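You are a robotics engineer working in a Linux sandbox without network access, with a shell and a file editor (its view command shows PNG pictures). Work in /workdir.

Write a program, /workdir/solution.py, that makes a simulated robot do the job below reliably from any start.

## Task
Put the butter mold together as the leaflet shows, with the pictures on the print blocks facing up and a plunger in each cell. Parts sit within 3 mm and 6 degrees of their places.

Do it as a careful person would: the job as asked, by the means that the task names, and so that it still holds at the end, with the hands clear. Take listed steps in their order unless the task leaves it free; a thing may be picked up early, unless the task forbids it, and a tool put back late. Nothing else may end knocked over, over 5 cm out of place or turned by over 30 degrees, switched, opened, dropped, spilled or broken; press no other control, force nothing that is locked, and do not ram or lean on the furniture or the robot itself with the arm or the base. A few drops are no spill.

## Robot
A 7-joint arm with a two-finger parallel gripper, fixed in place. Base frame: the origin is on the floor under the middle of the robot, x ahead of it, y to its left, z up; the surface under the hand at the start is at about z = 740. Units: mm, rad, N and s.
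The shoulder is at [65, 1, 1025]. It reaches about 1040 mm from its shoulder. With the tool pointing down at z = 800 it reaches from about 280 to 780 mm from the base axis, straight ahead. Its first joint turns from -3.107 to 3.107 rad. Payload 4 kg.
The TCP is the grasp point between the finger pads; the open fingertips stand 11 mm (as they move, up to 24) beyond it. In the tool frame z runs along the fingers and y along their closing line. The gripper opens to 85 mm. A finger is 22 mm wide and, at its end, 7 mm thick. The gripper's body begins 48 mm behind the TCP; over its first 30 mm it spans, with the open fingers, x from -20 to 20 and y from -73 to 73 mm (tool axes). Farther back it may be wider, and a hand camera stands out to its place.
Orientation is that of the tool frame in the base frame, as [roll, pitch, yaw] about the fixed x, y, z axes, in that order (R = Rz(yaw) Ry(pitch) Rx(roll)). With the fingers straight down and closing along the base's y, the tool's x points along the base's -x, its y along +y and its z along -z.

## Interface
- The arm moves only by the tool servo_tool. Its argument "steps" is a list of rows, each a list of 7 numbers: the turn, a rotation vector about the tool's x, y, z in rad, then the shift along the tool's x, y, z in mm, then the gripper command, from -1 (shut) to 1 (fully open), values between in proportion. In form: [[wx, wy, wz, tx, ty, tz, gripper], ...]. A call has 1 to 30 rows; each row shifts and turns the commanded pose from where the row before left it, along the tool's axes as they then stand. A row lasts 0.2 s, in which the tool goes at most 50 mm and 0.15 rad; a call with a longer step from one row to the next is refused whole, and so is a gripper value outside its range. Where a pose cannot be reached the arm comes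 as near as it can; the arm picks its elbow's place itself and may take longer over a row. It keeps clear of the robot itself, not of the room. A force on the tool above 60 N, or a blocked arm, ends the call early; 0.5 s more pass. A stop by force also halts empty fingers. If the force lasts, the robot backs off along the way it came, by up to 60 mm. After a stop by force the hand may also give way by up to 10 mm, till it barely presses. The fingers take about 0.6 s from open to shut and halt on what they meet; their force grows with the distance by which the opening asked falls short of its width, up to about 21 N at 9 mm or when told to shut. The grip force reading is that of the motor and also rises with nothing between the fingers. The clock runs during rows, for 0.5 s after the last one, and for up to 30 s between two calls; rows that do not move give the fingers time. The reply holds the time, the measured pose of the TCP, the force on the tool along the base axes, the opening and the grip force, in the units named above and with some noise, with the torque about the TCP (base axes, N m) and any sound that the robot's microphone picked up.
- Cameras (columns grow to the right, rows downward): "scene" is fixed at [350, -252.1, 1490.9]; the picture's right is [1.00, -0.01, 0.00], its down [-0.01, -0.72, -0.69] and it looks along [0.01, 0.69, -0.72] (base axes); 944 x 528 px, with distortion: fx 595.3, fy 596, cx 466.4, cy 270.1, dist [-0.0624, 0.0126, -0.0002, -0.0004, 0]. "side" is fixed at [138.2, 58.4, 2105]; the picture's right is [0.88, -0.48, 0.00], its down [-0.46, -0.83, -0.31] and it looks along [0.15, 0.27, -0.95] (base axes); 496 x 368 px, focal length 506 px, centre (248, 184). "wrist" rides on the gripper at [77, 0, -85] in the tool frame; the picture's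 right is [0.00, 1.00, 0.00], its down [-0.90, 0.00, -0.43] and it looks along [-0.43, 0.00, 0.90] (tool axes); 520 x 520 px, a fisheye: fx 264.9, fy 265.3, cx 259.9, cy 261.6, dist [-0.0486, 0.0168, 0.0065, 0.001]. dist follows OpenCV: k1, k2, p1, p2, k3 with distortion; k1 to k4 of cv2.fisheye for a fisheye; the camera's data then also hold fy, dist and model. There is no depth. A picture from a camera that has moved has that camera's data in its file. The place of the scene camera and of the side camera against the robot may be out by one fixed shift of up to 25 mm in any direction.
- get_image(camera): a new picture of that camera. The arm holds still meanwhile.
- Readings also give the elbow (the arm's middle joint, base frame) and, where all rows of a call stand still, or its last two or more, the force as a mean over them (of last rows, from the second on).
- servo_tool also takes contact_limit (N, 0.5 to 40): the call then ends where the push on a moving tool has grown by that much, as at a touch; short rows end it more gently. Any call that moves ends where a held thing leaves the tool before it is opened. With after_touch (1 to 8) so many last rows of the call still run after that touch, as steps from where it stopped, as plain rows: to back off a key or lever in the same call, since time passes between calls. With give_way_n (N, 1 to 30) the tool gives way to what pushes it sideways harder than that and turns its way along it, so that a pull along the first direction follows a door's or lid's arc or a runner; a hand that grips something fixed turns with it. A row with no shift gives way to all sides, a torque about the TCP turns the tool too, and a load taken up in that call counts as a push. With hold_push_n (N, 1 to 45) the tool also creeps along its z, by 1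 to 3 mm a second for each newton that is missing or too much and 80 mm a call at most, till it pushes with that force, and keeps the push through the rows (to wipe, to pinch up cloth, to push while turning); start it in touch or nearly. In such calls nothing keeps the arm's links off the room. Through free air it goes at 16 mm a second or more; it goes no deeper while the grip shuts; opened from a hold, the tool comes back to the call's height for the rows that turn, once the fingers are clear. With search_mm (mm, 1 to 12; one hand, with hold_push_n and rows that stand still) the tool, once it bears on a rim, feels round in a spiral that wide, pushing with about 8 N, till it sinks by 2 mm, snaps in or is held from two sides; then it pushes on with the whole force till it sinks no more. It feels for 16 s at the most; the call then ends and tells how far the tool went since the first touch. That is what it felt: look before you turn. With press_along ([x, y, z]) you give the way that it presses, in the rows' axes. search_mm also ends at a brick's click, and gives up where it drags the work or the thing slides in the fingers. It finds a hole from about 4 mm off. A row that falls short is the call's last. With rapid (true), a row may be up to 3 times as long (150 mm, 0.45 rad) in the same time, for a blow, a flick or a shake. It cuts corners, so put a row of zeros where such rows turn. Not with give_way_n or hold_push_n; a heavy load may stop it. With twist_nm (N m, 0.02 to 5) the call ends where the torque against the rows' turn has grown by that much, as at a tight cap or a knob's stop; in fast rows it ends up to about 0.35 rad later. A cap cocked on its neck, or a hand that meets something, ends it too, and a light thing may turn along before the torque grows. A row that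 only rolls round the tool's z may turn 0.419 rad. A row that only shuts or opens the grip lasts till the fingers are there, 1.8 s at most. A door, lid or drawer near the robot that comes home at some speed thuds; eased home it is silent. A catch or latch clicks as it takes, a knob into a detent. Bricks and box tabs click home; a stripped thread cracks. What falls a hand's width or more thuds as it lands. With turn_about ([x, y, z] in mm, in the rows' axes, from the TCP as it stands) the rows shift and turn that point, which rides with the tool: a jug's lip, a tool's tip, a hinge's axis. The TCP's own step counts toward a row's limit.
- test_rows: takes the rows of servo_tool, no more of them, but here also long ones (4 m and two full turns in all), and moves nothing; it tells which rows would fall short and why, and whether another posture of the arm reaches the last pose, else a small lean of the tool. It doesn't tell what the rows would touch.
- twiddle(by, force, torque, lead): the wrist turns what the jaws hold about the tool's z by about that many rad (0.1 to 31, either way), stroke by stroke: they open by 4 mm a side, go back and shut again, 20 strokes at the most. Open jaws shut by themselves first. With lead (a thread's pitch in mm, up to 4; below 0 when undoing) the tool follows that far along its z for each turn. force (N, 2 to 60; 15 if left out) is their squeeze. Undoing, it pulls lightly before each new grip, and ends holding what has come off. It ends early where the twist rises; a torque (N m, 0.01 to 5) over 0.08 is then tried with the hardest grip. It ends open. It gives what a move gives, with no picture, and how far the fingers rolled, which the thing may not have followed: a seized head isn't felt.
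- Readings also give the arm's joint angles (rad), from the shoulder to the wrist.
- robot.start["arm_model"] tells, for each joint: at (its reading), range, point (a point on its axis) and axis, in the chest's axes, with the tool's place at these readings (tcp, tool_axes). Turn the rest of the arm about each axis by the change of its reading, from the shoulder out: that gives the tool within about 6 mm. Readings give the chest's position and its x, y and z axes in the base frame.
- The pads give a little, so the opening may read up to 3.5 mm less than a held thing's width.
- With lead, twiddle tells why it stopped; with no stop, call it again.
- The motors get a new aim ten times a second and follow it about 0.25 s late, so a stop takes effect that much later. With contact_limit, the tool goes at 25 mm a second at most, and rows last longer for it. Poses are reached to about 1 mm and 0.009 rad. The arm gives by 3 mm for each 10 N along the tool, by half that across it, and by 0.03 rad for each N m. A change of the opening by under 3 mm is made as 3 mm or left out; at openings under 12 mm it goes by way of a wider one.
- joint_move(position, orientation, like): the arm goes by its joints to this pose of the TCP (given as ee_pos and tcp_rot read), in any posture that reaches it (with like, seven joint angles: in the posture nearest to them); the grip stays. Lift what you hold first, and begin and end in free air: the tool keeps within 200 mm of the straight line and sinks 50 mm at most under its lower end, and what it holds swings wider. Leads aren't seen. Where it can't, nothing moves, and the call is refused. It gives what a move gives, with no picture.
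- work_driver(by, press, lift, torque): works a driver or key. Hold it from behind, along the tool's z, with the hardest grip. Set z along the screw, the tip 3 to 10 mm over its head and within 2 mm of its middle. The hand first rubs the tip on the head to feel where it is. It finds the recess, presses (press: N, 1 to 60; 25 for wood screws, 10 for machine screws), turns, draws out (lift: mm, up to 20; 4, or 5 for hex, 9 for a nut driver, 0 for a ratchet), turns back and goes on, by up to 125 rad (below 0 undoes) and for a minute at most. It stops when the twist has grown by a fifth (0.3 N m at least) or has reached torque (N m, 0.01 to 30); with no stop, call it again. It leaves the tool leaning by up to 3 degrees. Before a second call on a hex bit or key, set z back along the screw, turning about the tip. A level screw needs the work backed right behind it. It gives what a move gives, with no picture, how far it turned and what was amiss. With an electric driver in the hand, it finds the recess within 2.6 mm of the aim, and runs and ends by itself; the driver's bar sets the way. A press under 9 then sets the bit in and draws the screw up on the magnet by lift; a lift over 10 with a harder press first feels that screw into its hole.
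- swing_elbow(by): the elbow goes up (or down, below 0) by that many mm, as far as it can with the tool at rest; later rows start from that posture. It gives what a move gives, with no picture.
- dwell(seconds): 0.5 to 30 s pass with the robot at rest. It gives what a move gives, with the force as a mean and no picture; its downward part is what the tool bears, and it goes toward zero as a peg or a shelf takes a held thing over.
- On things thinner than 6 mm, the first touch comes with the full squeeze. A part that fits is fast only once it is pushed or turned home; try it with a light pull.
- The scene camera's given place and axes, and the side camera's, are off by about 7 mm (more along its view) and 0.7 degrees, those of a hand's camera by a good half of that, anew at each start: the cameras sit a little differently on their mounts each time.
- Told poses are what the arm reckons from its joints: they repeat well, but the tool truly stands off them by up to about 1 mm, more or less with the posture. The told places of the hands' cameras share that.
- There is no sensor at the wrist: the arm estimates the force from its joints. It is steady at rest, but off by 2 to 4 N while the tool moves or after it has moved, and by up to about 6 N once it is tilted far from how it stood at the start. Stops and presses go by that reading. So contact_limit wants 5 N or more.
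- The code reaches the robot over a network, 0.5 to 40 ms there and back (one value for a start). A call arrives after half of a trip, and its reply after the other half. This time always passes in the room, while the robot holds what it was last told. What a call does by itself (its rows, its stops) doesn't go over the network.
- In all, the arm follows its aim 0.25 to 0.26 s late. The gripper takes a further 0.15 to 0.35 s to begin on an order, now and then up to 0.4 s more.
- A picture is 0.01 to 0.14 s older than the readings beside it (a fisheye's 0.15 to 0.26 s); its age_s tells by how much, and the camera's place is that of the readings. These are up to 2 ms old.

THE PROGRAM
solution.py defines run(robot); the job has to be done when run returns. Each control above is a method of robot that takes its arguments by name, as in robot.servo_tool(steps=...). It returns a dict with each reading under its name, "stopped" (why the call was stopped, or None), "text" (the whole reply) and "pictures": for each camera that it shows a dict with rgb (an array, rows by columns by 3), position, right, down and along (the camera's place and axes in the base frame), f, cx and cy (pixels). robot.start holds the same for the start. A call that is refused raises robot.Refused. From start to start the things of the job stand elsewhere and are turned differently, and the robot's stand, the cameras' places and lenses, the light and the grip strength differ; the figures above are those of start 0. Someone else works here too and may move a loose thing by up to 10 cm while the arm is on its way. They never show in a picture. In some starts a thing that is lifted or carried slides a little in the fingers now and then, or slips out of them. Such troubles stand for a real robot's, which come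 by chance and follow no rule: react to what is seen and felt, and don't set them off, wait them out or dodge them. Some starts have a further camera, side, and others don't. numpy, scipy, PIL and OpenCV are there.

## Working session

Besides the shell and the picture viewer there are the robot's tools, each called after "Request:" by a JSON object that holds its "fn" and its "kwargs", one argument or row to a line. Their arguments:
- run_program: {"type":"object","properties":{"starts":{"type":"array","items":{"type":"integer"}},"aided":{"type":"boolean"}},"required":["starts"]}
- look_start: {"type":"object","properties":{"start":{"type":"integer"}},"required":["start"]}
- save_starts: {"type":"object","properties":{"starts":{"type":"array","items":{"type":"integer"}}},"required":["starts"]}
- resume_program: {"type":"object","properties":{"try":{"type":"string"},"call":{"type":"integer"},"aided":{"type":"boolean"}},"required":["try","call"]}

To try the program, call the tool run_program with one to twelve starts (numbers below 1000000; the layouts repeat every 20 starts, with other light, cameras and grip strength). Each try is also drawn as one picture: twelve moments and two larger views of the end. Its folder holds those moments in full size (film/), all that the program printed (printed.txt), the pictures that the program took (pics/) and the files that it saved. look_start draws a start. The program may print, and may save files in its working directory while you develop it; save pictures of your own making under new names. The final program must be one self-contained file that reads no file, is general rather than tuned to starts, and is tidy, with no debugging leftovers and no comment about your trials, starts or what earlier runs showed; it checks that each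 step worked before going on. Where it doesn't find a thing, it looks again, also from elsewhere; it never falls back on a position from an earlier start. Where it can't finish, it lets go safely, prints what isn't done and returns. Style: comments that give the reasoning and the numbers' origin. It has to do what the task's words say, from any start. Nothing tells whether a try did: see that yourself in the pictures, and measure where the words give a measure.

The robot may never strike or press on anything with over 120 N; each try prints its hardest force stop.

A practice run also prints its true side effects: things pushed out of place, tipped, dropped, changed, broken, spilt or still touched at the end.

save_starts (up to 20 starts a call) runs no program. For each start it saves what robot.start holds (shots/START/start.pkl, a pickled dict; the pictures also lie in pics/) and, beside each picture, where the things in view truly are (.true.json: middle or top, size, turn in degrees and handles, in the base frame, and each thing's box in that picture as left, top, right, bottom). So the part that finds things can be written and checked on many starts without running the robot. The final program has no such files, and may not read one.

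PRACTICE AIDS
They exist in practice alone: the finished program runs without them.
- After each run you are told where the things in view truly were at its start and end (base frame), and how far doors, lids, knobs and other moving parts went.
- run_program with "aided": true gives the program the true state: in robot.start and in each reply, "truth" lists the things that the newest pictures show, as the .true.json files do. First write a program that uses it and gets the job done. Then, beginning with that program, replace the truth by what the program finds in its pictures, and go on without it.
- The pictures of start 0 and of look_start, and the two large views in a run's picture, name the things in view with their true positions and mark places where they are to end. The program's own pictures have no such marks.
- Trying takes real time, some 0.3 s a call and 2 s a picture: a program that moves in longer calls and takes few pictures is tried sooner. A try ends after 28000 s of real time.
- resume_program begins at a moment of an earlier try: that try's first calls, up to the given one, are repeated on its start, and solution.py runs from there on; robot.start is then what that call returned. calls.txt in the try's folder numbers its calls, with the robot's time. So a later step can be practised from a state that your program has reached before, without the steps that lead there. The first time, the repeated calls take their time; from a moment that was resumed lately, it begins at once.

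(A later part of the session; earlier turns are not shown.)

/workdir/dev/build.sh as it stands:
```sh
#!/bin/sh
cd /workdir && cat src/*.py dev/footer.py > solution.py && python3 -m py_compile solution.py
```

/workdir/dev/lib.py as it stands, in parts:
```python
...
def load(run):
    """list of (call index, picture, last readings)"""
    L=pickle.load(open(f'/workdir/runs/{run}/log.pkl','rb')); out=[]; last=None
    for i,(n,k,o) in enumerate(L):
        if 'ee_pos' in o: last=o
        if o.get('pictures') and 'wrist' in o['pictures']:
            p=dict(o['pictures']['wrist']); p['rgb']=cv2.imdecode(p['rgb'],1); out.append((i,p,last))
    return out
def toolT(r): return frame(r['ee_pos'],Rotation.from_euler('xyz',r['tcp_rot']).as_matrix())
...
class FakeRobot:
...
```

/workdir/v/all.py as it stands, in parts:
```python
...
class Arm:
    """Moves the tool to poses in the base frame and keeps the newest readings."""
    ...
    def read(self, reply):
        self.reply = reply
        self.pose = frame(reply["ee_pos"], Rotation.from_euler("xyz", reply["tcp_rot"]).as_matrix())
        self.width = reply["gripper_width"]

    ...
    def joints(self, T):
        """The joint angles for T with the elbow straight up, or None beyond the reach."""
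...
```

```bash
cd /workdir && cat src/60_job.py
```

```text
# ---------------------------------------------------------------- the job

class Unfinished(Exception):
    """The job can't go on."""


class Hitch(Exception):
    """A step went wrong, and the things round a place have to be looked at anew."""

    def __init__(self, what, where):
        super().__init__(what)
        self.where = np.array(where)


class Job:
    def __init__(self, robot):
        self.robot, self.arm = robot, Arm(robot)
        self.bench = Bench(TABLE_HEIGHT)
        self.mount = MOUNT
        # The part between the fingers, its grip, and its pose in the tool frame.
        self.held = self.grip = self.in_hand = None

    # ---- moving and looking

    def look(self):
        picture = self.robot.get_image(camera="wrist")["pictures"]["wrist"]
        return View(picture, self.arm.pose @ self.mount, self.arm.pose, self.arm.width)

    def move(self, *goals, speed=1.0):
        stop = self.arm.move(*goals, speed=speed)
        self.check_hold()
        if stop:
            print("   move stop:", stop, self.arm.reply["joint angles"])  #DBG
            raise Hitch("the arm was held up", self.arm.pose[:3, 3])

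    def rise(self, by):
        self.move(shifted(self.arm.aim, by * UP), speed=0.5)

    def travel(self, goal):
        load = Thing(self.held.shape, self.in_hand) if self.held else None
        route = plan_route(self.arm, self.arm.aim, goal, self.arm.width, self.bench.obstacles(), load)
        if route is None:
            raise Hitch("there is no safe way for the hand", goal[:3, 3])
        self.move(*route)

    def check_hold(self):
        if self.held and (not self.grip.keeps(self.arm.width) or "left the tool" in (self.arm.reply["stopped"] or "")):
            part, self.held = self.held, None
            raise Hitch("a %s slipped out" % part.kind.name, (self.arm.pose @ self.in_hand)[:3, 3])

    def look_at(self, target, height, swing=0.0, lean=0.0, back=0.0):
        """A view with the TCP this high over the table and back from the target, the camera turned by swing.

        The hand stays nearer to the robot, or higher, where reach or room ask for it.
        """
        bearing = self.arm.bearing(target)
        outward, heading = (np.array([np.cos(a), np.sin(a), 0]) for a in (bearing, bearing + swing))
        obstacles = self.bench.obstacles()
        for higher, nearer in sorted(itertools.product(range(0, 200, 30), range(-195, 400, 15)),
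                                     key=lambda step: step[0] + abs(step[1])):
            p = np.r_[target[:2], self.bench.table + height + higher] - back * heading - nearer * outward
            T = hand_pose(p, self.arm.bearing(p) + swing, lean)
            if self.arm.reaches(T) and clearance(T, self.arm.width, obstacles) > 20:
                self.travel(T)
                return self.look()
        raise Hitch("there is no place to look from", target)

    # ---- finding things

    def overview(self, bearing):
        """Three views from above the leaflet's top (270 mm), which together show a metre of the table."""
        views = []
        for b in bearing + np.array([0, -0.45, 0.45]):
            self.travel(self.high_pose(b))
            views.append(self.look())
        return views

    def high_pose(self, bearing):
        p = self.arm.shoulder + 430 * np.array([np.cos(bearing), np.sin(bearing), 0])
        return hand_pose((p[0], p[1], self.bench.table + 350), bearing, 0.35)

    def find_bench(self):
        """Finds base, leaflet and trays, and the wrist camera's true mount."""
        arm, bench = self.arm, self.bench
        # The scene camera is aimed at the work, so the search begins where its axis meets the table.
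        scene = self.robot.start["pictures"]["scene"]
        eye, along = np.array(scene["position"]), np.array(scene["along"])
        first = arm.bearing(eye + along * (bench.table - eye[2]) / along[2])
        arm.move(shifted(arm.pose, max(bench.table + 350 - arm.pose[2, 3], 0) * UP))
        arm.unfold(self.high_pose(first))
        for bearing in first + np.array([0, 0.3, -0.3, 0.7, -0.7]):
            views = self.overview(bearing)
            centre = arm.shoulder + 560 * np.array([np.cos(bearing), np.sin(bearing), 0])
            bench.learn_colour(views, centre)
            T = bench.spot_base(views, centre)
            if T is None:
                continue
            bench.base = Thing(BASE, T)
            if not bench.find_leaflet(views, T[:3, 3], arm.bearing(T[:3, 3])):
                continue
            # Turns and leans of the hand tell the mount's error apart from the base's place.
            close = [self.look_at(T[:3, 3], *pose) for pose in (
                (160, -2.6, 0, 40), (150, -1.3, -0.25, 80), (140, -1.3, 0.45, -20), (100, 0.4, 0, 20),
                (140, 1.3, 0.45, -20), (160, 2.6, 0, 40), (200, 0, 0, 40))]
            self.mount, bench.base.T = calibrate(BASE, T, views + close)
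            bench.table = bench.base.T[2, 3]
            print("base", bench.base.T[:3, 3], np.degrees(yaw_of(bench.base.T)), "mount", self.mount[:3, 3] - MOUNT[:3, 3], np.array([agreement(BASE, bench.base.T, [view], ()) for view in close]))  #DBG
            if (min(agreement(BASE, bench.base.T, [view], ()) for view in close) > 0.7
                    and bench.find_leaflet(views + close[-1:], T[:3, 3], arm.bearing(T[:3, 3]))
                    and bench.find_trays(views, T[:3, 3])):
                bench.find_bare_table(views, T[:3, 3])
                return
        raise Unfinished("the base, the leaflet or a tray was not found")

    def find_all_parts(self):
        bench = self.bench
        for tray in bench.trays:
            views = [self.look_at(tray.T[:3, 3], *pose) for pose in (
                (220, 0, 0.25, 60), (210, 1.4), (210, 0, 0, 90), (210, -1.4))]
            bench.find_parts(views, tray.T[:3, 3], 330)
        bench.note_holders()
        print("missing", [bench.missing(kind) for kind in STEPS])  #DBG

    def look_round(self, centre):
        """Slanting views of a place from all sides, and one from above."""
        return [self.look_at(centre, *pose) for pose in (
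            (150, -1.3, 0.45, 170), (150, -0.9, -0.15, -20), (150, 0, 0, -20), (160, 0, 0, 80),
            (150, 0, 0.45, 190), (150, 0.9, -0.15, -20), (150, 1.3, 0.45, 170))]

    def search(self, where):
        """Finds out what became of the parts round a place, and looks elsewhere for any that are still missing."""
        arm, bench = self.arm, self.bench
        arm.set_opening(85)
        arm.raise_elbow()
        places = [thing.T[:3, 3] for thing in [bench.base] + bench.trays]
        places.sort(key=lambda place: np.linalg.norm(place - where))
        beyond = [arm.shoulder + 1.35 * (place - arm.shoulder) for place in places]
        for centre in [where] + places + beyond:
            self.explore(self.look_round(centre), centre)
            print("   missing", [bench.missing(kind) for kind in STEPS], "call", len(REC.log))  #DBG
            if not any(bench.missing(kind) for kind in STEPS):
                return

    def explore(self, views, centre):
        self.bench.find_mold(views)
        self.bench.forget_moved(views, centre)
        self.bench.find_fallen(views, centre)
        self.bench.find_parts(views, centre, 250)

    def inspect(self):
        """Looks the mold over from four sides. Parts that don't sit in their seats count as loose again."""
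        bench = self.bench
        self.arm.set_opening(85)
        views = [self.look_at(bench.base.T[:3, 3], *pose) for pose in (
            (170, -1.4, 0, 10), (170, 0, 0, 0), (160, 0, 0.3, 150), (170, 1.4, 0, 10))]
        if not bench.align(views):
            raise Hitch("the mold has moved", bench.base.T[:3, 3])
        for part in bench.check_seats(views):
            raise Hitch("a %s is not in its seat" % part.kind.name, part.middle)

    # ---- taking and letting go

    def refit(self, part, views):
        """Measures a part anew. Returns whether it is still about where it was."""
        others = self.bench.screens(but=[part])
        if part.level:
            T = snap(part.shape, part.T, views, others, level_ranges(part.shape, 4))
            T, agreed = fit(part.shape, T, views, others, (3, 3, 0.15, 1e-9, 1e-9, 0.05))
        else:
            T, agreed = fit(part.shape, part.T, views, others, (0.7, 0.7, 0.7, 0.01, 0.01, 0.01))
        print("   refit", parts_of(inverse(part.T) @ T) * MR, round(agreed, 2))  #DBG
        if agreed > 0.5:
            part.T = T
        return agreed > 0.5

    def take(self, part, grip):
        arm = self.arm
        arm.raise_elbow()
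        arm.set_opening(min(grip.width + PICK_ROOM, (arm.grip + 1) * 42.5))
        self.travel(grip.drawn_back(part.T))
        arm.set_opening(grip.width + PICK_ROOM)
        above = self.look()
        if not self.refit(part, [above]):
            raise Hitch("a %s is not where it was" % part.kind.name, part.middle)
        self.move(part.T @ grip.tool @ frame((0, 0, -20)))
        arm.press(part.T @ grip.tool, 8)
        if np.linalg.norm((part.T @ grip.tool - arm.pose)[:3, 3]) < 3 and self.refit(part, [above, self.look()]):
            if np.linalg.norm((part.T @ grip.tool - arm.pose)[:3, 3]) > 1:
                arm.press(part.T @ grip.tool, 8)
            # The pads square the part up across the closing line; along them it stays as it stood.
            offset = parts_of(inverse(arm.pose @ inverse(grip.tool) @ grip.pads) @ part.T @ grip.pads)
            arm.set_opening(0)
            print("   offset", offset * MR, "width", arm.width, arm.reply["grip_force"], arm.reply["force"])  #DBG
            if grip.keeps(arm.width):
                self.held, self.grip = part, grip
                offset *= (1, 0, 1, 0, 1, grip.on_peg)
                self.in_hand = stepped(inverse(grip.tool) @ grip.pads, offset) @ inverse(grip.pads)
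                self.bench.parts.remove(part)
                self.rise(self.bench.lift_needed(part) or 30)
                return
            arm.set_opening(grip.width + PICK_ROOM)
        self.move(grip.drawn_back(part.T))
        raise Hitch("a %s could not be gripped" % part.kind.name, part.middle)

    def let_go(self, T):
        """Releases the part, which stands at T, and draws the hand back. Returns the part."""
        part, self.held = Part(self.held.kind, T), None
        self.bench.parts.append(part)
        self.arm.set_opening(self.arm.width + RELEASE_ROOM)
        back = self.grip.drawn_back(T) - T @ self.grip.tool
        self.move(shifted(self.arm.aim, back[:3, 3]), speed=0.5)
        return part

    def hover(self, T, height, knocked):
        """Brings the held part over T and measures how it sits in the hand. Returns the view from there."""
        goal = shifted(T @ inverse(self.in_hand), height * UP)
        if np.linalg.norm((goal - self.arm.aim)[:2, 3]) > 15 or np.linalg.norm(parts_of(inverse(goal) @ self.arm.aim)[3:]) > 0.3:
            self.travel(shifted(goal, LOOK_STEP * UP))
        else:
            self.move(shifted(self.arm.aim, max(goal[2, 3] - self.arm.aim[2, 3], 0) * UP), shifted(goal, LOOK_STEP * UP))
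        first = self.look()
        self.move(goal)
        view = self.look()
        self.measure_in_hand(view.shared_with(first), knocked)
        return view

    def measure_in_hand(self, view, knocked):
        """The part can sink and swivel between the pads, and roll about its peg, but not move across them.

        One picture tells a shift along the sight line poorly, so the part is taken to sit as
        before unless a slide, or else any such move, is clearly borne out.
        """
        shape, others = self.held.shape, self.bench.screens()
        before = view.tool @ self.in_hand
        pads = before @ self.grip.pads
        pivot = stepped(self.grip.pads, (0, 0, 0, 0, np.arctan2(pads[2, 0], pads[2, 2]), 0))
        roll = 0.13 * self.grip.on_peg
        best = None
        # Each guess: how far the part has sunk, the ranges round that, the doubt then, and the edge points it must gain.
        for sunk, ranges, doubt, needed in (
                (0, (0, 0, 0, 0, 0), (0.3, 0.3, 0.3, 0.004, 0.004), 0),
                (5, (0, 0, 5, 0, 0), (0.3, 0.3, 1.5, 0.004, 0.004), 2),
                (2, (4, 0, 7, 0, 0.2 if knocked else 0.08), (1.5, 0.3, 1.5, 0.004, 0.03), 2 if knocked else 4)):
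            T = snap(shape, shifted(before, -sunk * UP), [view], others, ranges + (roll,), pivot)
            T, agreed = fit(shape, T, [view], others, doubt + (0.004 + roll / 5,), pivot=pivot)
            if best is None or advantage(shape, T, best, view, others) > needed:
                best = T
        print("   in hand", parts_of(inverse(before @ pivot) @ best @ pivot) * MR, round(agreement(shape, best, [view], others), 2), "width", self.arm.width)  #DBG
        self.in_hand = inverse(view.tool) @ best

    def lower(self, T, start):
        """Lowers the held part from start over T till it bears on something. Returns how far over T that is."""
        goal = T @ inverse(self.in_hand)
        self.move(shifted(goal, start * UP))
        stop = self.arm.press(shifted(goal, -3.5 * UP), 8)
        self.check_hold()
        print("   after ", parts_of(inverse(T) @ self.arm.pose @ self.in_hand) * MR, (stop or "")[:40], np.array(self.arm.reply["force"]))  #DBG
        return (self.arm.pose - goal)[2, 3]

    # ---- putting down

    def insert(self, goal):
        arm, bench, kind = self.arm, self.bench, self.held.kind
        # The arm lands within half a millimetre, which is all the play there is. So a part that
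        # catches is lifted, measured again and tried a little along or across the mold.
        for attempt, nudge in enumerate([(0, 0), (0, 0), (0.7, 0), (-0.7, 0), (0, 0.8), (0, -0.8), (1.4, 0), (-1.4, 0)]):
            seat = bench.seat_pose(kind, goal.seat) @ goal.turned
            view = self.hover(seat, kind.entry + HOVER, attempt > 0 or not self.held.level)
            if not bench.align([view], [Thing(kind.shape, view.tool @ self.in_hand)]):
                raise Hitch("the mold has moved", bench.base.T[:3, 3])
            seat = bench.seat_pose(kind, goal.seat) @ goal.turned
            aim, start = shifted(seat, bench.base.T[:3, :2] @ nudge), kind.entry + 3
            if kind is BOARDS:
                # A board passes the blocks, which may stand out a little, 2 mm further out.
                passing = stepped(aim, (0, -2, 0, 0, 0, 0)) @ inverse(self.in_hand)
                self.move(shifted(passing, start * UP))
                if arm.press(shifted(passing, 14 * UP), 8):
                    continue
                start = 13
            height = self.lower(aim, start)
            if height > 0.6 * kind.snag and kind in (BLOCKS, BOARDS):
                # These are held low enough to slide over the rim they rest on, where the others would swivel.
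                arm.rub([size * bench.base.T[:3, :2] @ (np.cos(a), np.sin(a)) for size in (0.8, 1.4) for a in ALL_ROUND[::2]]
                        + [np.zeros(3)] * 4, 8)
                self.check_hold()
                height = (arm.pose @ self.in_hand - seat)[2, 3]
                print("   rubbed", parts_of(inverse(seat) @ arm.pose @ self.in_hand) * MR, (arm.reply["stopped"] or "")[:60], np.array(arm.reply["force"]))  #DBG
            if 0.6 * kind.snag < height < 9 and kind is CLAMPS:
                height = self.feel_for_notches(seat)
            if height < 0.6 * kind.snag:
                if height < -1.5:
                    # No touch yet: the part sits higher in the fingers than it seemed.
                    arm.press(shifted(arm.aim, -6 * UP), 6)
                self.let_go(seat).seat = goal.seat
                return
        raise Hitch("a %s does not go in" % kind.name, seat[:3, 3])

    def feel_for_notches(self, seat):
        """Sets a clamp that rests on the boards down again a little along them or turned, till it sinks into their notches."""
        for along, yaw in ((0.7, 0), (-0.7, 0), (0, 0.015), (0, -0.015), (1.3, 0), (-1.3, 0)):
            self.rise(4)
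            height = self.lower(stepped(seat, (along, 0, 0, 0, 0, yaw)), 8.5)
            if height < 0.6 * CLAMPS.snag:
                break
        return height

    def set_down(self, goal):
        """Puts the held part on a free spot and looks how it stands there."""
        self.hover(goal.T, HOVER, True)
        if self.lower(goal.T, HOVER - 2) < -2:
            self.arm.press(shifted(self.arm.aim, -5 * UP), 6)
        self.search(self.let_go(goal.T).middle)

    def put_aside(self):
        """Frees the hand of a part that did not get to its goal."""
        part = Part(self.held.kind, self.arm.aim @ self.in_hand)
        for rest in itertools.chain(*part.kind.rests):
            goals = [goal for goal in free_spots(self.arm, self.bench, part, rest)
                     if strain(self.arm, goal.T @ self.grip.tool) is not None and (goal.T @ self.grip.tool)[2, 2] < -0.25]
            for goal in sorted(goals, key=lambda goal: goal.cost + strain(self.arm, goal.T @ self.grip.tool)):
                if tightness(self.arm, self.grip, goal.T, RELEASE_ROOM, HOVER, self.bench.obstacles()) is not None:
                    return self.set_down(goal)
        raise Unfinished("there is no place to set a %s down" % part.kind.name)

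    def drag(self, part, tool, shift):
        """Slides a part that no grip reaches by pressing on it with the shut fingertips."""
        arm = self.arm
        arm.raise_elbow()
        arm.set_opening(0)
        self.travel(shifted(tool, 25 * UP))
        was = part.T
        if not self.refit(part, [self.look()]):
            raise Hitch("a %s is not where it was" % part.kind.name, part.middle)
        tool = shifted(tool, (part.T - was)[:3, 3])
        if arm.press(shifted(tool, -10 * UP), 6):
            arm.rub([u * shift for u in np.r_[0, 0, np.linspace(0, 1, 26), 1, 1]], 6)
        self.rise(28)
        part.T = shifted(part.T, shift)
        self.search(part.middle)

    # ---- the steps

    def advance(self, kind):
        """Seats one part of this kind, or else does something that brings one nearer to that."""
        arm, bench = self.arm, self.bench
        loose = [part for part in bench.loose(kind) if bench.lift_needed(part)] or bench.loose(kind)
        # A fallen part may lean on others or lie in their way, so it goes first.
        fallen = [part for part in loose if tilt_of(part.T) > 0.1 or part.T[2, 3] > bench.table + 10]
        for group in (fallen, [part for part in loose if part not in fallen]):
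            plan = plan_seating(arm, bench, group) or first(plan_step(arm, bench, part) for part in group)
            if plan:
                return self.transfer(*plan)
            for part in group:
                plan = plan_drag(arm, bench, part)
                if plan:
                    print(kind.name, "drag", plan[1], "call", len(REC.log))  #DBG
                    return self.drag(part, *plan)
        in_the_way = [part for part in bench.parts if part.seat is None and (
            part.gap(bench.base) < 5 or any(part.gap(other, 60) < 60 for other in loose if other is not part))]
        plan = first(plan_relay(arm, bench, part, range(len(part.kind.rests)), lambda stage: True) for part in in_the_way)
        if plan is None:
            raise Unfinished("no %s can be taken" % kind.name)
        return self.transfer(*plan)

    def transfer(self, part, grip, goal):
        print(part.kind.name, "to", goal.seat, "lean", round(np.arccos(min(1, -(part.T @ grip.tool)[2, 2])), 2), "t", self.arm.reply["time"], "call", len(REC.log), "width", grip.width, "cost", round(grip.cost, 2), "end lean", round(np.arccos(min(1, -(goal.T @ grip.tool)[2, 2])), 2))  #DBG
        # The attempt counts as failed unless it gets to its end.
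        self.bench.failures.append(part.T @ grip.tool)
        self.take(part, grip)
        if goal.seat is None:
            self.set_down(goal)
        else:
            self.insert(goal)
        self.bench.failures.pop()

    def back_off(self):
        """Gets clear of whatever the hand is among: a full hand upwards, an empty one the way it points."""
        way = UP if self.held else -self.arm.aim[:3, 2]
        self.arm.move(shifted(self.arm.aim, 30 * way), speed=0.5)
        self.check_hold()

    def assemble(self):
        """Does the leaflet's steps in their order, and goes on to the next only when one has been seen to be done."""
        bench = self.bench
        hitch = None
        # The 17 parts and the five inspections take 22 rounds if nothing goes wrong.
        for _ in range(70):
            try:
                if hitch:
                    self.back_off()
                    if self.held:
                        self.put_aside()
                    self.search(hitch.where)
                    hitch = None
                kind = next((kind for kind in STEPS if bench.free_seats(kind)), None)
                if bench.unchecked() and bench.unchecked() is not kind:
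                    self.inspect()
                elif kind is None:
                    return
                elif bench.loose(kind):
                    self.advance(kind)
                else:
                    self.search(bench.base.T[:3, 3])
                    if bench.free_seats(kind) and not bench.loose(kind):
                        raise Unfinished("a %s was not found" % kind.name)
            except Hitch as new:
                print("Hitch:", new)
                print("   at", new.where, "call", len(REC.log))  #DBG
                hitch = new
        raise Unfinished("too many steps went wrong")

    def give_up(self):
        """Sets what the hand holds down on whatever is under it, and takes the hand away."""
        arm = self.arm
        if self.held:
            arm.press(shifted(arm.aim, (self.bench.table - arm.aim[2, 3]) * UP), 6)
            arm.set_opening(arm.width + RELEASE_ROOM)
            self.held = None
        self.back_off()
        arm.move(shifted(arm.aim, 60 * UP))


def first(answers):
    return next(filter(None, answers), None)


TABLE_HEIGHT = 740.0
MR = np.array([1, 1, 1, 1000, 1000, 1000])  #DBG


def run(robot):
    job = Job(robot)
    try:
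        job.find_bench()
        job.find_all_parts()
        job.assemble()
    except (Unfinished, Hitch, robot.Refused) as reason:
        job.give_up()
        left = ["%d of the %ss" % (len(job.bench.free_seats(kind)), kind.name) for kind in STEPS if job.bench.free_seats(kind)]
        print("Not done: %s. Not in place: %s." % (reason, ", ".join(left) or "none that is known, but the last look failed"))
```

```bash
cd /workdir && sh dev/build.sh && mkdir -p bak/src4 && cp src/* bak/src4/ && cat dev/brief.py dev/calls.py dev/pics.py
```

```text
import sys,glob,re
# one line per part: slides, attempts, events
for d in sorted(glob.glob(f'/workdir/runs/{sys.argv[1]}*')):
    print('==',d.split('/')[-1],open(d+'/time.txt').read().strip()); cur=None; out=['']
    for l in open(d+'/dbg.txt'):
        m=re.match(r'(\w+) to (\w+).*lean (\S+).*call (\d+)',l)
        if m: out.append(f'{m[1][:3]}{m[2][0]}@{m[4]}'+(f'L{m[3]}' if float(m[3])>0.01 else '')); continue
        v=[float(x) for x in re.findall(r'-?\d+\.\d*',l)]
        if 'in hand' in l and (abs(v[2])>1.5 or abs(v[4])>15 or abs(v[0])>1): out[-1]+=f' slid({v[0]},{v[2]},{v[4]:.0f})'
        if l.startswith('   after') and v[2]>2: out[-1]+=f' stop{v[2]:.0f}'
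        if 'rubbed' in l: out[-1]+=f'>{v[2]:.0f}'
        if l.startswith(('Hitch','Not','   forget','   fallen','   move stop','   unseat','INJECT')) or ' drag ' in l or (l.startswith('   check') and 'None' in l): out[-1]+=' ['+re.sub(' +',' ',l.strip())[:90]+']'
    print(' | '.join(out)[:2500])
exec(open('/workdir/dev/lib.py').read())
L=pickle.load(open(f'/workdir/runs/{sys.argv[1]}/log.pkl','rb'))
for i in range(int(sys.argv[2]),min(len(L),int(sys.argv[3])+1)):
    n,k,o=L[i]
    if 'ee_pos' in o: print(i,n,len(k.get('steps',[])),{a:b for a,b in k.items() if a!='steps'},'t',o['time'],o['ee_pos'],'w',o['gripper_width'],'F',o['force'],(o['stopped'] or '')[:50])
    else: print(i,n)
exec(open('/workdir/dev/lib.py').read())
L=pickle.load(open(f'/workdir/runs/{sys.argv[1]}/log.pkl','rb')); ims=[]; k=float(sys.argv[2])
for i in map(int,sys.argv[3:]):
    while L[i][0]!='get_image': i+=1
    im=cv2.resize(cv2.imdecode(list(L[i][2]['pictures'].values())[0]['rgb'],1)[:,:,::-1],None,fx=k,fy=k,interpolation=cv2.INTER_CUBIC); cv2.putText(im,str(i),(5,25),0,0.8,(255,255,255),2); ims.append(im)
sheet(ims,min(len(ims),max(1,int(1700/520/k))))
```

Request:
{"fn": "run_program", "kwargs": {
  "starts": [25,26,38,40]
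}}

```text
start 25: the program ran to its end; ended at 704 s after 453 calls; force stops 0; side effects: none; picture: runs/016_start25/film.png
truly, at the start (base frame, mm): marble mold base middle [523.0, -68.0, 752.0], turned 83.0 degrees; print block middle [363.0, -315.0, 754.0], turned -90.0 degrees; print block middle [433.0, -315.0, 754.0], turned -90.0 degrees; print block middle [503.0, -315.0, 754.0], turned -90.0 degrees; print block middle [756.0, -389.0, 750.0], turned 162.0 degrees; grooved side board middle [483.0, 337.0, 775.0], turned -3.0 degrees; grooved side board middle [479.0, 277.0, 775.0], turned -3.0 degrees; mold divider middle [365.0, 204.0, 777.0], turned -3.0 degrees; mold divider middle [420.0, 201.0, 777.0], turned -3.0 degrees; mold divider middle [474.0, 197.0, 777.0], turned -3.0 degrees; mold divider middle [529.0, 194.0, 777.0], turned -3.0 degrees; mold divider middle [584.0, 191.0, 777.0], turned -3.0 degrees; mold clamp middle [486.0, -496.0, 771.0], turned -89.0 degrees; mold clamp middle [533.0, -465.0, 771.0], turned -90.0 degrees; butter plunger middle [363.0, -393.0, 780.0], turned -90.0 degrees; butter plunger middle [433.0, -393.0, 780.0], turned -90.0 degrees
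truly, at the end (base frame, mm): marble mold base middle [523.0, -68.0, 752.0], turned 83.0 degrees; print block middle [532.0, 13.0, 769.0], turned -7.0 degrees; print block middle [521.0, -94.0, 769.0], turned -97.0 degrees; print block middle [514.0, -149.0, 769.0], turned -96.0 degrees; print block middle [364.0, -208.0, 750.0], turned -158.0 degrees; grooved side board middle [483.0, 337.0, 775.0], turned -3.0 degrees; grooved side board middle [479.0, 277.0, 775.0], turned -3.0 degrees; mold divider middle [365.0, 204.0, 777.0], turned -3.0 degrees; mold divider middle [420.0, 201.0, 777.0], turned -3.0 degrees; mold divider middle [474.0, 197.0, 777.0], turned -3.0 degrees; mold divider middle [529.0, 194.0, 777.0], turned -3.0 degrees; mold divider middle [584.0, 191.0, 777.0], turned -3.0 degrees; mold clamp middle [486.0, -496.0, 771.0], turned -89.0 degrees; mold clamp middle [533.0, -465.0, 771.0], turned -90.0 degrees; butter plunger middle [363.0, -393.0, 780.0], turned -90.0 degrees; butter plunger middle [433.0, -393.0, 780.0], turned -90.0 degrees
 arm was held up
Hitch: the arm was held up
Hitch: the arm was held up
Hitch: the arm was held up
Hitch: the arm was held up
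Hitch: the arm was held up
Hitch: the arm was held up
Hitch: the arm was held up
Hitch: the arm was held up
Hitch: the arm was held up
Not done: too many steps went wrong. Not in place: 1 of the blocks, 2 of the boards, 5 of the dividers, 2 of the clamps, 4 of the plungers.

start 26: the program ran to its end; ended at 760 s after 425 calls; force stops 0; side effects: none; picture: runs/016_start26/film.png
truly, at the start (base frame, mm): marble mold base middle [471.0, 332.0, 752.0], turned 63.0 degrees; print block middle [582.0, 65.0, 754.0], turned -48.0 degrees; print block middle [633.0, 112.0, 754.0], turned -48.0 degrees; print block middle [685.0, 159.0, 754.0], turned -48.0 degrees; print block middle [748.0, 202.0, 754.0], turned 67.0 degrees; grooved side board middle [200.0, 564.0, 775.0], turned 58.0 degrees; grooved side board middle [251.0, 531.0, 775.0], turned 58.0 degrees; mold divider middle [259.0, 396.0, 777.0], turned 58.0 degrees; mold divider middle [289.0, 442.0, 777.0], turned 58.0 degrees; mold divider middle [318.0, 488.0, 777.0], turned 58.0 degrees; mold divider middle [348.0, 535.0, 777.0], turned 58.0 degrees; mold divider middle [377.0, 581.0, 777.0], turned 58.0 degrees; mold clamp middle [885.0, 114.0, 767.0], turned 31.0 degrees; mold clamp middle [833.0, 82.0, 771.0], turned 79.0 degrees; butter plunger middle [634.0, 7.0, 780.0], turned -48.0 degrees; butter plunger middle [712.0, 20.0, 780.0], turned 140.0 degrees
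truly, at the end (base frame, mm): marble mold base middle [471.0, 332.0, 752.0], turned 63.0 degrees; print block middle [484.0, 356.0, 769.0], turned -27.0 degrees; print block middle [460.0, 309.0, 769.0], turned -27.0 degrees; print block middle [435.0, 260.0, 769.0], turned -27.0 degrees; print block middle [508.0, 405.0, 769.0], turned 153.0 degrees; grooved side board middle [447.0, 345.0, 785.0], turned -117.0 degrees; grooved side board middle [496.0, 319.0, 785.0], turned 63.0 degrees; mold divider middle [423.0, 236.0, 797.0], turned 62.0 degrees; mold divider middle [448.0, 284.0, 797.0], turned 62.0 degrees; mold divider middle [472.0, 332.0, 797.0], turned 63.0 degrees; mold divider middle [496.0, 381.0, 797.0], turned 62.0 degrees; mold divider middle [520.0, 429.0, 797.0], turned 62.0 degrees; mold clamp middle [530.0, 449.0, 815.0], turned 63.0 degrees; mold clamp middle [413.0, 215.0, 815.0], turned 62.0 degrees; butter plunger middle [435.0, 261.0, 815.0], turned -28.0 degrees; butter plunger middle [459.0, 309.0, 815.0], turned 153.0 degrees

start 38: the program ran to its end; ended at 810 s after 448 calls; force stops 0; side effects: none; picture: runs/016_start38/film.png
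truly, at the start (base frame, mm): marble mold base middle [425.0, 324.0, 752.0], turned -86.0 degrees; print block middle [504.0, 71.0, 754.0], turned -48.0 degrees; print block middle [556.0, 118.0, 754.0], turned -48.0 degrees; print block middle [608.0, 164.0, 754.0], turned -48.0 degrees; print block middle [762.0, 334.0, 750.0], turned 18.0 degrees; grooved side board middle [123.0, 581.0, 775.0], turned 42.0 degrees; grooved side board middle [163.0, 537.0, 775.0], turned 42.0 degrees; mold divider middle [136.0, 403.0, 777.0], turned 42.0 degrees; mold divider middle [176.0, 440.0, 777.0], turned 42.0 degrees; mold divider middle [217.0, 477.0, 777.0], turned 42.0 degrees; mold divider middle [258.0, 514.0, 777.0], turned 42.0 degrees; mold divider middle [298.0, 552.0, 777.0], turned 42.0 degrees; mold clamp middle [633.0, -53.0, 769.0], turned 43.0 degrees; mold clamp middle [727.0, 28.0, 769.0], turned -161.0 degrees; butter plunger middle [555.0, 13.0, 780.0], turned -48.0 degrees; butter plunger middle [608.0, 59.0, 780.0], turned -48.0 degrees
truly, at the end (base frame, mm): marble mold base middle [425.0, 324.0, 752.0], turned -86.0 degrees; print block middle [419.0, 405.0, 769.0], turned 4.0 degrees; print block middle [423.0, 351.0, 769.0], turned 4.0 degrees; print block middle [427.0, 297.0, 769.0], turned 4.0 degrees; print block middle [431.0, 243.0, 769.0], turned 94.0 degrees; grooved side board middle [397.0, 321.0, 785.0], turned -86.0 degrees; grooved side board middle [453.0, 326.0, 785.0], turned 94.0 degrees; mold divider middle [433.0, 216.0, 797.0], turned -86.0 degrees; mold divider middle [425.0, 323.0, 797.0], turned 94.0 degrees; mold divider middle [429.0, 270.0, 797.0], turned 94.0 degrees; mold divider middle [421.0, 377.0, 797.0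], turned 94.0 degrees; mold divider middle [417.0, 431.0, 797.0], turned 94.0 degrees; mold clamp middle [415.0, 454.0, 815.0], turned 94.0 degrees; mold clamp middle [435.0, 193.0, 815.0], turned -85.0 degrees; butter plunger middle [418.0, 404.0, 815.0], turned 5.0 degrees; butter plunger middle [423.0, 350.0, 815.0], turned 5.0 degrees
Hitch: the arm was held up

start 40: the program ran to its end; ended at 795 s after 433 calls; force stops 0; side effects: none; picture: runs/016_start40/film.png
truly, at the start (base frame, mm): marble mold base middle [281.0, 454.0, 752.0], turned 1.0 degrees; print block middle [360.0, 209.0, 754.0], turned -42.0 degrees; print block middle [408.0, 261.0, 754.0], turned -42.0 degrees; print block middle [455.0, 312.0, 754.0], turned -42.0 degrees; print block middle [674.0, 396.0, 750.0], turned 118.0 degrees; grooved side board middle [-9.0, 739.0, 775.0], turned 45.0 degrees; grooved side board middle [33.0, 697.0, 775.0], turned 45.0 degrees; mold divider middle [13.0, 562.0, 777.0], turned 45.0 degrees; mold divider middle [52.0, 601.0, 777.0], turned 45.0 degrees; mold divider middle [90.0, 640.0, 777.0], turned 45.0 degrees; mold divider middle [129.0, 680.0, 777.0], turned 45.0 degrees; mold divider middle [168.0, 719.0, 777.0], turned 45.0 degrees; mold clamp middle [655.0, 303.0, 767.0], turned -134.0 degrees; mold clamp middle [568.0, 228.0, 771.0], turned 164.0 degrees; butter plunger middle [418.0, 156.0, 780.0], turned -42.0 degrees; butter plunger middle [471.0, 235.0, 780.0], turned -155.0 degrees
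truly, at the end (base frame, mm): marble mold base middle [281.0, 454.0, 752.0], turned 1.0 degrees; print block middle [362.0, 456.0, 769.0], turned 1.0 degrees; print block middle [200.0, 452.0, 769.0], turned 1.0 degrees; print block middle [255.0, 454.0, 769.0], turned 1.0 degrees; print block middle [309.0, 455.0, 769.0], turned 91.0 degrees; grooved side board middle [280.0, 482.0, 785.0], turned -179.0 degrees; grooved side board middle [281.0, 426.0, 785.0], turned 1.0 degrees; mold divider middle [389.0, 457.0, 797.0], turned 1.0 degrees; mold divider middle [227.0, 453.0, 797.0], turned 1.0 degrees; mold divider middle [335.0, 455.0, 797.0], turned 1.0 degrees; mold divider middle [281.0, 454.0, 797.0], turned 1.0 degrees; mold divider middle [173.0, 451.0, 797.0], turned 1.0 degrees; mold clamp middle [150.0, 451.0, 815.0], turned 1.0 degrees; mold clamp middle [412.0, 457.0, 815.0], turned -179.0 degrees; butter plunger middle [254.0, 453.0, 815.0], turned 1.0 degrees; butter plunger middle [200.0, 452.0, 815.0], turned -89.0 degrees
Hitch: a plunger is not where it was
```

```bash
cd /workdir && python3 dev/brief.py 016 && grep -n -v "^   \(base\|board\)" runs/016_start25/dbg.txt | sed -n 1,70p | cut -c1-220
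```

```text
== 016_start25 360 s real, 76 s cpu
 | blo0@40 | blo1@56 | blo3@73 | bloN@89L0.79 [move stop: fell short [-3.058, -0.874, -1.552, 2.033, -0.993, 1.332, 2.18]] [Hitch: the arm was held up] [move stop: fell short [-3.058, -0.981, -1.51, 1.948, -0.988, 1.475, 0.166]] [Hitch: the arm was held up] [move stop: fell short [-3.061, -0.958, -1.557, 1.916, -0.972, 1.461, 0.14]] [Hitch: the arm was held up] [move stop: fell short [-3.063, -0.956, -1.578, 1.894, -0.972, 1.461, 0.134]] [Hitch: the arm was held up] [move stop: fell short [-3.061, -1.038, -1.496, 1.874, -1.031, 1.559, 0.176]] [Hitch: the arm was held up] [move stop: fell short [-3.061, -1.037, -1.511, 1.85, -1.035, 1.56, 0.161]] [Hitch: the arm was held up] [move stop: fell short [-3.063, -1.047, -1.525, 1.82, -1.033, 1.571, 0.145]] [Hitch: the arm was held up] [move stop: fell short [-3.06, -1.021, -1.557, 1.805, -1.026, 1.541, 0.117]] [Hitch: the arm was held up] [move stop: fell short [-3.06, -1.087, -1.501, 1.78, -1.073, 1.618, 0.134]] [Hitch: the arm was held up] [move stop: fell short [-3.063, -1.018, -1.595, 1.758, -1.023, 1.538, 0.089]] [Hitch: the arm was held up] [move stop: fell short [-3.061, -1.016, -1.607, 1.74, -1.028, 1.532, 0.068]] [Hitch: the arm was held up] [move stop: fell short [-3.061, -1.112, -1.508, 1.703, -1.098, 1.651, 0.098]] [Hitch: the arm was held up] [move stop: fell short [-3.061, -1.096, -1.541, 1.682, -1.091, 1.628, 0.077]] [Hitch: the arm was held up] [move stop: fell short [-3.065, -1.077, -1.574, 1.662, -1.08, 1.611, 0.056]] [Hitch: the arm was held up] [move stop: fell short [-3.06, -1.105, -1.553, 1.634, -1.101, 1.637, 0.049]] [Hitch: the arm was held up] [move stop: fell short [-3.06, -1.084, -1.588, 1.623, -1.087, 1.613, 0.024]] [Hitch: the arm was held up] [move stop: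 fell short [-3.065, -1.131, -1.541, 1.59, -1.124, 1.679, 0.028]] [Hitch: the arm was held up] [move stop: fell short [-3.061, -1.122, -1.557, 1.58, -1.124, 1.662, 0.021]] [Hitch: the arm was held up] [move stop: fell short [-3.061, -1.117, -1.576, 1.557, -1.119, 1.655, 0.0]] [Hitch: the arm was held up] [move stop: fell short [-3.061, -1.159, -1.531, 1.536, -1.161, 1.705, 0.002]] [Hitch: the arm was held up] [move stop: fell short [-3.061, -1.185, -1.501, 1.511, -1.189, 1.737, 0.003]] [Hitch: the arm was held up] [move stop: fell short [-3.063, -1.129, -1.592, 1.487, -1.131, 1.669, -0.047]] [Hitch: the arm was held up] [move stop: fell short [-3.063, -1.155, -1.566, 1.466, -1.162, 1.702, -0.047]] [Hitch: the arm was held up] [move st
== 016_start26 437 s real, 99 s cpu
 | blo0@40 | blo1@57 | blo2@74 | blo3@90L0.15 | boa0@116 | boa1@134 stop4>0 | div4@163 | div3@180 | div2@197 | div1@213 | div0@229 stop51 | cla1@262L0.45 slid(-0.2,-3.5,1) | claN@278L0.3 | cla0@309 slid(0.2,-1.7,-1) stop5 stop5 stop5 stop5 stop5 stop5 | plu0@352 | plu1@368 | plu2@385 | plu3@401L0.15
== 016_start38 465 s real, 115 s cpu
 | blo3@40 | blo2@56 | blo1@74 [block drag [-26.8 -64.7 0. ] call 90] [move stop: fell short [0.316, 0.929, -0.068, 1.33, 0.003, 0.384, 0.445]] [Hitch: the arm was held up] [forget block [762.2 333.5 739.1] 11 537] [fallen block [737.4 271.1 739.1] [-0. 0. 1.] 0.92 True None] | blo0@112L0.15 | boa1@137 | boa0@156 | div4@184 | div3@201 | div0@218 | div2@234 | div1@252L0.02 | cla1@277L0.03 stop7 stop6 stop6 stop6 stop6 stop6 stop6 slid(-0.0,-0.8,97) | cla0@319L0.05 stop6 stop6 stop6 stop6 stop6 stop6 stop6 stop6 stop6 | plu3@374 | plu2@390 | plu1@406 | plu0@423
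== 016_start40 465 s real, 118 s cpu
 | blo0@52 | blo1@70 | blo3@87 | blo2@103L0.15 | boa0@129 | boa1@147L0.3 | div4@177 | div3@194 | div2@210 | div1@226L0.02 | div0@243L0.15 | cla1@269 | cla0@287 stop6 stop5 stop6 stop5 stop6 stop5 stop6 slid(0.5,0.2,119) | plu1@339 | plu3@355 [Hitch: a plunger is not where it was] [forget plunger [549.8 317.1 743.5] 4 712] [fallen plunger [476.5 350.4 743.5] [0. 0. 1.] 0.85 True None] | plu3@375 | plu0@391 | plu2@408
1:base [522.2 -68.1 739.4] 83.42310372566487 mount [ 1.5 -0.2 -4.7] [1. 1. 1. 1. 1. 1. 1.]
2:missing [0, 0, 0, 0, 0]
3:block to 0 lean 0.0 t 120.9 call 40 width 42 cost 0.0 end lean 0.0
4:   refit [-0.1 -0.3  0.   0.   0.   2.9] 1.0
5:   refit [-0.1  0.2  0.  -0.  -0.  -0.9] 0.99
6:   offset [-0.3 -0.2  0.8  1.6  2.   5. ] width 42.4 22.9 [-0.8, 0.3, -1.3]
7:   in hand [-0.1 -0.3  0.2  0.1  0.9 -0.2] 1.0 width 42.4
9:   after  [-0.1 -0.5  0.3 -0.2 -1.7  2.2] stopped in row 5: the force on the tool  [-0.9 -1.4  1.9]
10:block to 1 lean 0.0 t 149.7 call 56 width 42 cost 0.0 end lean 0.0
11:   refit [-0.  -0.1  0.  -0.  -0.  -0.7] 1.0
12:   refit [-0.   0.1  0.   0.   0.  -2.9] 1.0
13:   offset [-0.9 -0.9  0.5  1.6  0.  -0.7] width 42.4 23.0 [0.4, 1.0, 2.0]
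14:   in hand [-0.1 -0.3  0.1 -0.   0.2 -0.6] 0.99 width 42.4
16:   after  [ 0.4  0.3  0.3 -1.8  1.6  2.8] stopped in row 5: the force on the tool  [ 0.2 -0.2  1.9]
17:block to 3 lean 0.0 t 171.0 call 73 width 42 cost 0.0 end lean 0.0
18:   refit [ 0.5 -0.1  0.   0.   0.  -1.7] 1.0
19:   refit [-0.1 -0.1  0.   0.   0.  -2.6] 0.99
20:   offset [ 0.7  0.3  0.   1.6  2.  -5.8] width 42.4 22.8 [-1.8, 0.3, 0.6]
21:   in hand [ 0.1 -0.1  0.1 -0.4  0.5 -0.6] 1.0 width 42.4
23:   after  [ 0.2  0.3  0.  -0.   2.5 -2.2] stopped in row 5: the force on the tool  [ 0.1 -0.8  2.6]
24:block to None lean 0.79 t 195.3 call 89 width 59.6 cost 0.21 end lean 0.79
25:   refit [ 0.9 -1.1 -0.   0.   0.   2.6] 0.84
26:   refit [ 0.1 -0.1 -0.   0.   0.  -2.9] 0.88
27:   offset [ 0.4  0.1 -0.4 -1.8 -1.6  3. ] width 60.1 22.8 [-1.7, -1.4, 1.7]
28:   in hand [-0.5 -0.   0.  -0.  -0.5  2.1] 1.0 width 60.1
29:   after  [-0.1 -0.9  0.6 -0.4  1.2 -1.1] stopped in row 5: the force on the tool  [-2.9 -0.2  2.5]
30:   move stop: fell short [-3.058, -0.874, -1.552, 2.033, -0.993, 1.332, 2.18]
31:Hitch: the arm was held up
32:   at [ 325.6 -245.7  890.3] call 122
33:   move stop: fell short [-3.058, -0.981, -1.51, 1.948, -0.988, 1.475, 0.166]
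34:Hitch: the arm was held up
35:   at [ 335.9 -239.5  889.8] call 127
36:   move stop: fell short [-3.061, -0.958, -1.557, 1.916, -0.972, 1.461, 0.14]
37:Hitch: the arm was held up
38:   at [ 346.1 -239.   889.8] call 132
39:   move stop: fell short [-3.063, -0.956, -1.578, 1.894, -0.972, 1.461, 0.134]
40:Hitch: the arm was held up
41:   at [ 353.9 -239.4  889.4] call 137
42:   move stop: fell short [-3.061, -1.038, -1.496, 1.874, -1.031, 1.559, 0.176]
43:Hitch: the arm was held up
44:   at [ 361.7 -240.6  890. ] call 142
45:   move stop: fell short [-3.061, -1.037, -1.511, 1.85, -1.035, 1.56, 0.161]
46:Hitch: the arm was held up
47:   at [ 370.3 -241.6  890.6] call 147
48:   move stop: fell short [-3.063, -1.047, -1.525, 1.82, -1.033, 1.571, 0.145]
49:Hitch: the arm was held up
50:   at [ 377.6 -242.3  889.1] call 152
51:   move stop: fell short [-3.06, -1.021, -1.557, 1.805, -1.026, 1.541, 0.117]
52:Hitch: the arm was held up
53:   at [ 386.2 -243.7  890.5] call 157
54:   move stop: fell short [-3.06, -1.087, -1.501, 1.78, -1.073, 1.618, 0.134]
55:Hitch: the arm was held up
56:   at [ 394.1 -243.8  889.3] call 162
57:   move stop: fell short [-3.063, -1.018, -1.595, 1.758, -1.023, 1.538, 0.089]
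58:Hitch: the arm was held up
59:   at [ 401.7 -244.7  890.1] call 167
60:   move stop: fell short [-3.061, -1.016, -1.607, 1.74, -1.028, 1.532, 0.068]
61:Hitch: the arm was held up
62:   at [ 410.3 -245.1  889.5] call 172
63:   move stop: fell short [-3.061, -1.112, -1.508, 1.703, -1.098, 1.651, 0.098]
64:Hitch: the arm was held up
65:   at [ 419.  -246.   890.4] call 177
66:   move stop: fell short [-3.061, -1.096, -1.541, 1.682, -1.091, 1.628, 0.077]
67:Hitch: the arm was held up
68:   at [ 427.4 -246.4  889.5] call 182
69:   move stop: fell short [-3.065, -1.077, -1.574, 1.662, -1.08, 1.611, 0.056]
70:Hitch: the arm was held up
71:   at [ 434.9 -246.4  890. ] call 187
72:   move stop: fell short [-3.06, -1.105, -1.553, 1.634, -1.101, 1.637, 0.049]
73:Hitch: the arm was held up
```

```bash
cd /workdir && cat > dev/joints.py <<'E'
exec(open('/workdir/dev/lib.py').read())
L=pickle.load(open(f'/workdir/runs/{sys.argv[1]}/log.pkl','rb'))
arm=Arm(FakeRobot(0))
for i in range(int(sys.argv[2]),min(len(L),int(sys.argv[3])+1)):
    n,k,o=L[i]
    if 'ee_pos' in o: 
        T=toolT(o); print(i,n[:5],len(k.get('steps',[])),np.round(o['ee_pos']),'r%.0f'%np.linalg.norm((T[:3,3]-arm.shoulder)[:2]),np.array(o['joint angles']),arm.joints(T),(o['stopped'] or '')[:40])
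E
python3 dev/joints.py 016_start25 100 124; python3 dev/joints.py 016_start38 90 98; python3 - <<'E'
import pickle
L=pickle.load(open('/workdir/runs/016_start38/log.pkl','rb'))
for i in range(93,99): print(i,L[i][0],{k:v for k,v in L[i][1].items() if k!='steps'},L[i][2].get('text','')[:300].replace('\n',' '))
E
```

```text
100 servo 3 [ 360. -214.  774.] r368 [-1.77  1.52 -1.36  1.76  0.75  1.15  1.46] [-1.09  0.92  0.    1.79 -0.66  1.1   2.77] 
102 servo 3 [ 360. -214.  772.] r369 [-1.77  1.52 -1.36  1.75  0.75  1.15  1.46] [-1.09  0.93  0.    1.78 -0.66  1.1   2.77] 
103 servo 5 [ 360. -214.  764.] r369 [-1.77  1.54 -1.36  1.75  0.78  1.15  1.46] [-1.09  0.95  0.    1.78 -0.66  1.09  2.79] stopped in row 5: the force on the tool 
104 servo 1 [ 360. -214.  764.] r369 [-1.77  1.54 -1.36  1.75  0.78  1.15  1.46] [-1.09  0.95  0.    1.78 -0.66  1.09  2.79] 
105 servo 6 [ 346. -249.  801.] r379 [-1.8   1.49 -1.41  1.67  0.7   1.27  1.52] [-1.15  0.9   0.    1.69 -0.59  1.21  2.72] 
106 servo 1 [ 346. -248.  801.] r379 [-1.81  1.49 -1.41  1.67  0.7   1.27  1.51] [-1.15  0.9   0.    1.7  -0.59  1.21  2.72] 
107 swing 0 [ 346. -249.  801.] r379 [-1.34  0.93 -0.3   1.69 -0.38  1.12  2.53] [-1.15  0.89  0.    1.7  -0.59  1.21  2.72] 
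108 servo 30 [406. -80. 998.] r355 [-1.9  -0.88 -1.12  2.12 -0.79  1.02  0.04] [ 0.18  0.02  0.    2.15  0.63  0.87 -1.57] 
109 servo 14 [417. -47. 890.] r360 [-2.06 -1.21 -1.34  2.08 -0.96  1.18 -0.43] [ 0.25  0.38  0.    2.1   0.63  0.82 -2.15] 
111 servo 10 [ 365. -224.  889.] r378 [-3.06 -1.04 -1.51  1.86 -1.02  1.6   0.23] [-0.72  0.42  0.    1.89 -0.13  0.92 -0.75] 
113 servo 14 [ 379. -219.  889.] r387 [-2.92 -0.91 -1.6   1.92 -0.95  1.33  1.01] [-0.6   0.38  0.    1.94  0.    0.81 -0.  ] 
115 servo 6 [ 297. -162.  898.] r287 [-2.73 -0.81 -1.41  2.2  -0.85  1.25  1.13] [-0.6   0.17  0.    2.22 -0.    0.74 -0.  ] 
117 servo 8 [ 206.  -99. 1038.] r176 [-1.98 -0.81 -0.18  2.36 -0.56  1.44  1.28] [-0.58 -0.7   0.    2.37  0.01  1.03 -0.03] 
119 servo 19 [ 382. -202.  890.] r380 [-2.9  -0.73 -1.92  1.85 -0.61  1.13  1.54] [-0.47  0.43  0.    1.87  0.13  0.94  0.73] 
121 servo 10 [ 326. -246.  890.] r362 [-3.06 -0.87 -1.55  2.03 -0.99  1.33  2.18] [-0.8   0.31  0.    2.06 -0.1   0.73  1.17] 
122 servo 4 [ 324. -247.  920.] r361 [-3.03 -0.83 -1.5   1.99 -0.93  1.38  2.13] [-0.81  0.26  0.    2.01 -0.09  0.83  1.17] 
123 swing 0 [ 324. -247.  921.] r361 [-3.06 -0.63 -1.72  1.99 -0.77  1.18  1.96] [-0.81  0.26  0.    2.01 -0.09  0.84  1.17] 
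124 servo 26 [404. -95. 890.] r357 [-2.23 -1.35 -1.2   2.09 -1.05  1.35 -0.31] [ 0.11  0.37  0.    2.11  0.63  0.82 -2.15] 
90 servo 1 [427. 297. 828.] r473 [ 0.53  0.66 -0.22  1.72  0.19  0.79  0.8 ] [0.68 0.64 0.   1.72 0.   0.78 0.97] 
91 servo 19 [763. 331. 812.] r777 [ 0.44  1.02  0.    1.08 -0.01  0.54  0.36] [ 0.44  1.02  0.    1.08 -0.01  0.54  0.36] 
93 servo 13 [764. 331. 787.] r778 [ 0.44  1.06  0.    1.1  -0.01  0.48  0.36] [ 0.44  1.06  0.    1.1  -0.01  0.48  0.36] stopped in row 12: the force on the tool
94 servo 30 [740. 268. 787.] r731 [ 0.32  0.96 -0.06  1.33  0.    0.33  0.45] [ 0.36  0.96  0.    1.34 -0.13  0.34  0.55] 
95 servo 4 [738. 266. 808.] r728 [ 0.32  0.93 -0.07  1.33  0.    0.38  0.45] [ 0.35  0.92  0.    1.33 -0.12  0.39  0.54] 
96 servo 4 [725. 260. 834.] r714 [ 0.31  0.86 -0.07  1.38  0.    0.4   0.44] [ 0.35  0.86  0.    1.38 -0.12  0.4   0.54] 
97 servo 1 [724. 260. 834.] r713 [ 0.32  0.86 -0.06  1.38  0.01  0.41  0.43] [ 0.36  0.86  0.    1.38 -0.09  0.41  0.5 ] 
98 servo 19 [608. 392. 889.] r674 [ 1.09  1.06  0.76  0.89 -0.22  1.25 -1.3 ] [ 0.82  0.99  0.    0.87  0.47  1.29 -1.64] 
93 servo_tool {'contact_limit': 6} time: 218.7 ee_pos: [763.9, 330.9, 786.7] tcp_rot: [2.958, -0.47, 0.834] force: [1.5, 2.2, -0.2] ft_torque: [-0.17, 0.16, -0.17] gripper_width: 0.0 grip_force: 20.1 joint angles: [0.436, 1.058, 0.0, 1.096, -0.01, 0.485, 0.363] elbow: [394.9, 150.2, 1231.2] joints allow a turn about the tool's z of: 
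94 servo_tool {'hold_push_n': 6, 'press_along': [-0.4516630209428338, -0.1607773696100393, 0.8775825618903722]} time: 225.2 ee_pos: [740.1, 267.6, 786.6] tcp_rot: [2.953, -0.478, 0.838] force: [0.5, 1.4, 5.8] mean force: [0.5, 1.46, 5.86] ft_torque: [-0.05, 0.01, -0.17] gripper_width: 0.0 grip_force: 19.8 joint angles: [0.323, 0.965, -0.061, 1.335, 0.002, 0.333, 0.445] elbow: [388.9, 103.9, 1265.0] joints all
95 servo_tool {} time: 226.5 ee_pos: [738.0, 266.3, 808.0] tcp_rot: [2.96, -0.473, 0.834] force: [-0.5, 1.2, -2.3] mean force: [-0.25, 1.14, -1.87] ft_torque: [0.0, -0.1, -0.28] gripper_width: 0.0 grip_force: 20.0 joint angles: [0.316, 0.929, -0.068, 1.33, 0.003, 0.384, 0.445] elbow: [382.0, 99.9, 1277.0] joints all
96 servo_tool {} time: 227.8 ee_pos: [724.7, 260.2, 834.2] tcp_rot: [2.96, -0.473, 0.834] force: [-1.6, 1.3, -0.5] mean force: [-1.17, 0.88, -0.75] ft_torque: [-0.23, -0.22, -0.35] gripper_width: 0.0 grip_force: 20.1 joint angles: [0.311, 0.86, -0.072, 1.379, 0.003, 0.401, 0.443] elbow: [364.9, 91.8, 1299.0] joints 
97 servo_tool {} time: 229.3 ee_pos: [724.4, 260.0, 834.2] tcp_rot: [2.956, -0.468, 0.829] force: [1.0, 0.1, 0.1] mean force: [0.38, 0.59, -0.43] ft_torque: [0.01, 0.15, -0.02] gripper_width: 84.9 grip_force: 0.0 joint angles: [0.323, 0.86, -0.058, 1.377, 0.005, 0.405, 0.429] elbow: [364.2, 96.0, 1298.9] joints allo
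98 servo_tool {} time: 233.8 ee_pos: [608.2, 391.8, 888.8] tcp_rot: [3.138, -0.448, -0.684] force: [1.2, 1.8, -1.4] mean force: [1.05, 1.84, -1.18] ft_torque: [-0.13, 0.19, -0.11] gripper_width: 84.9 grip_force: 0.0 joint angles: [1.086, 1.056, 0.763, 0.894, -0.216, 1.246, -1.304] elbow: [238.0, 321.9, 1228.0] joint
```

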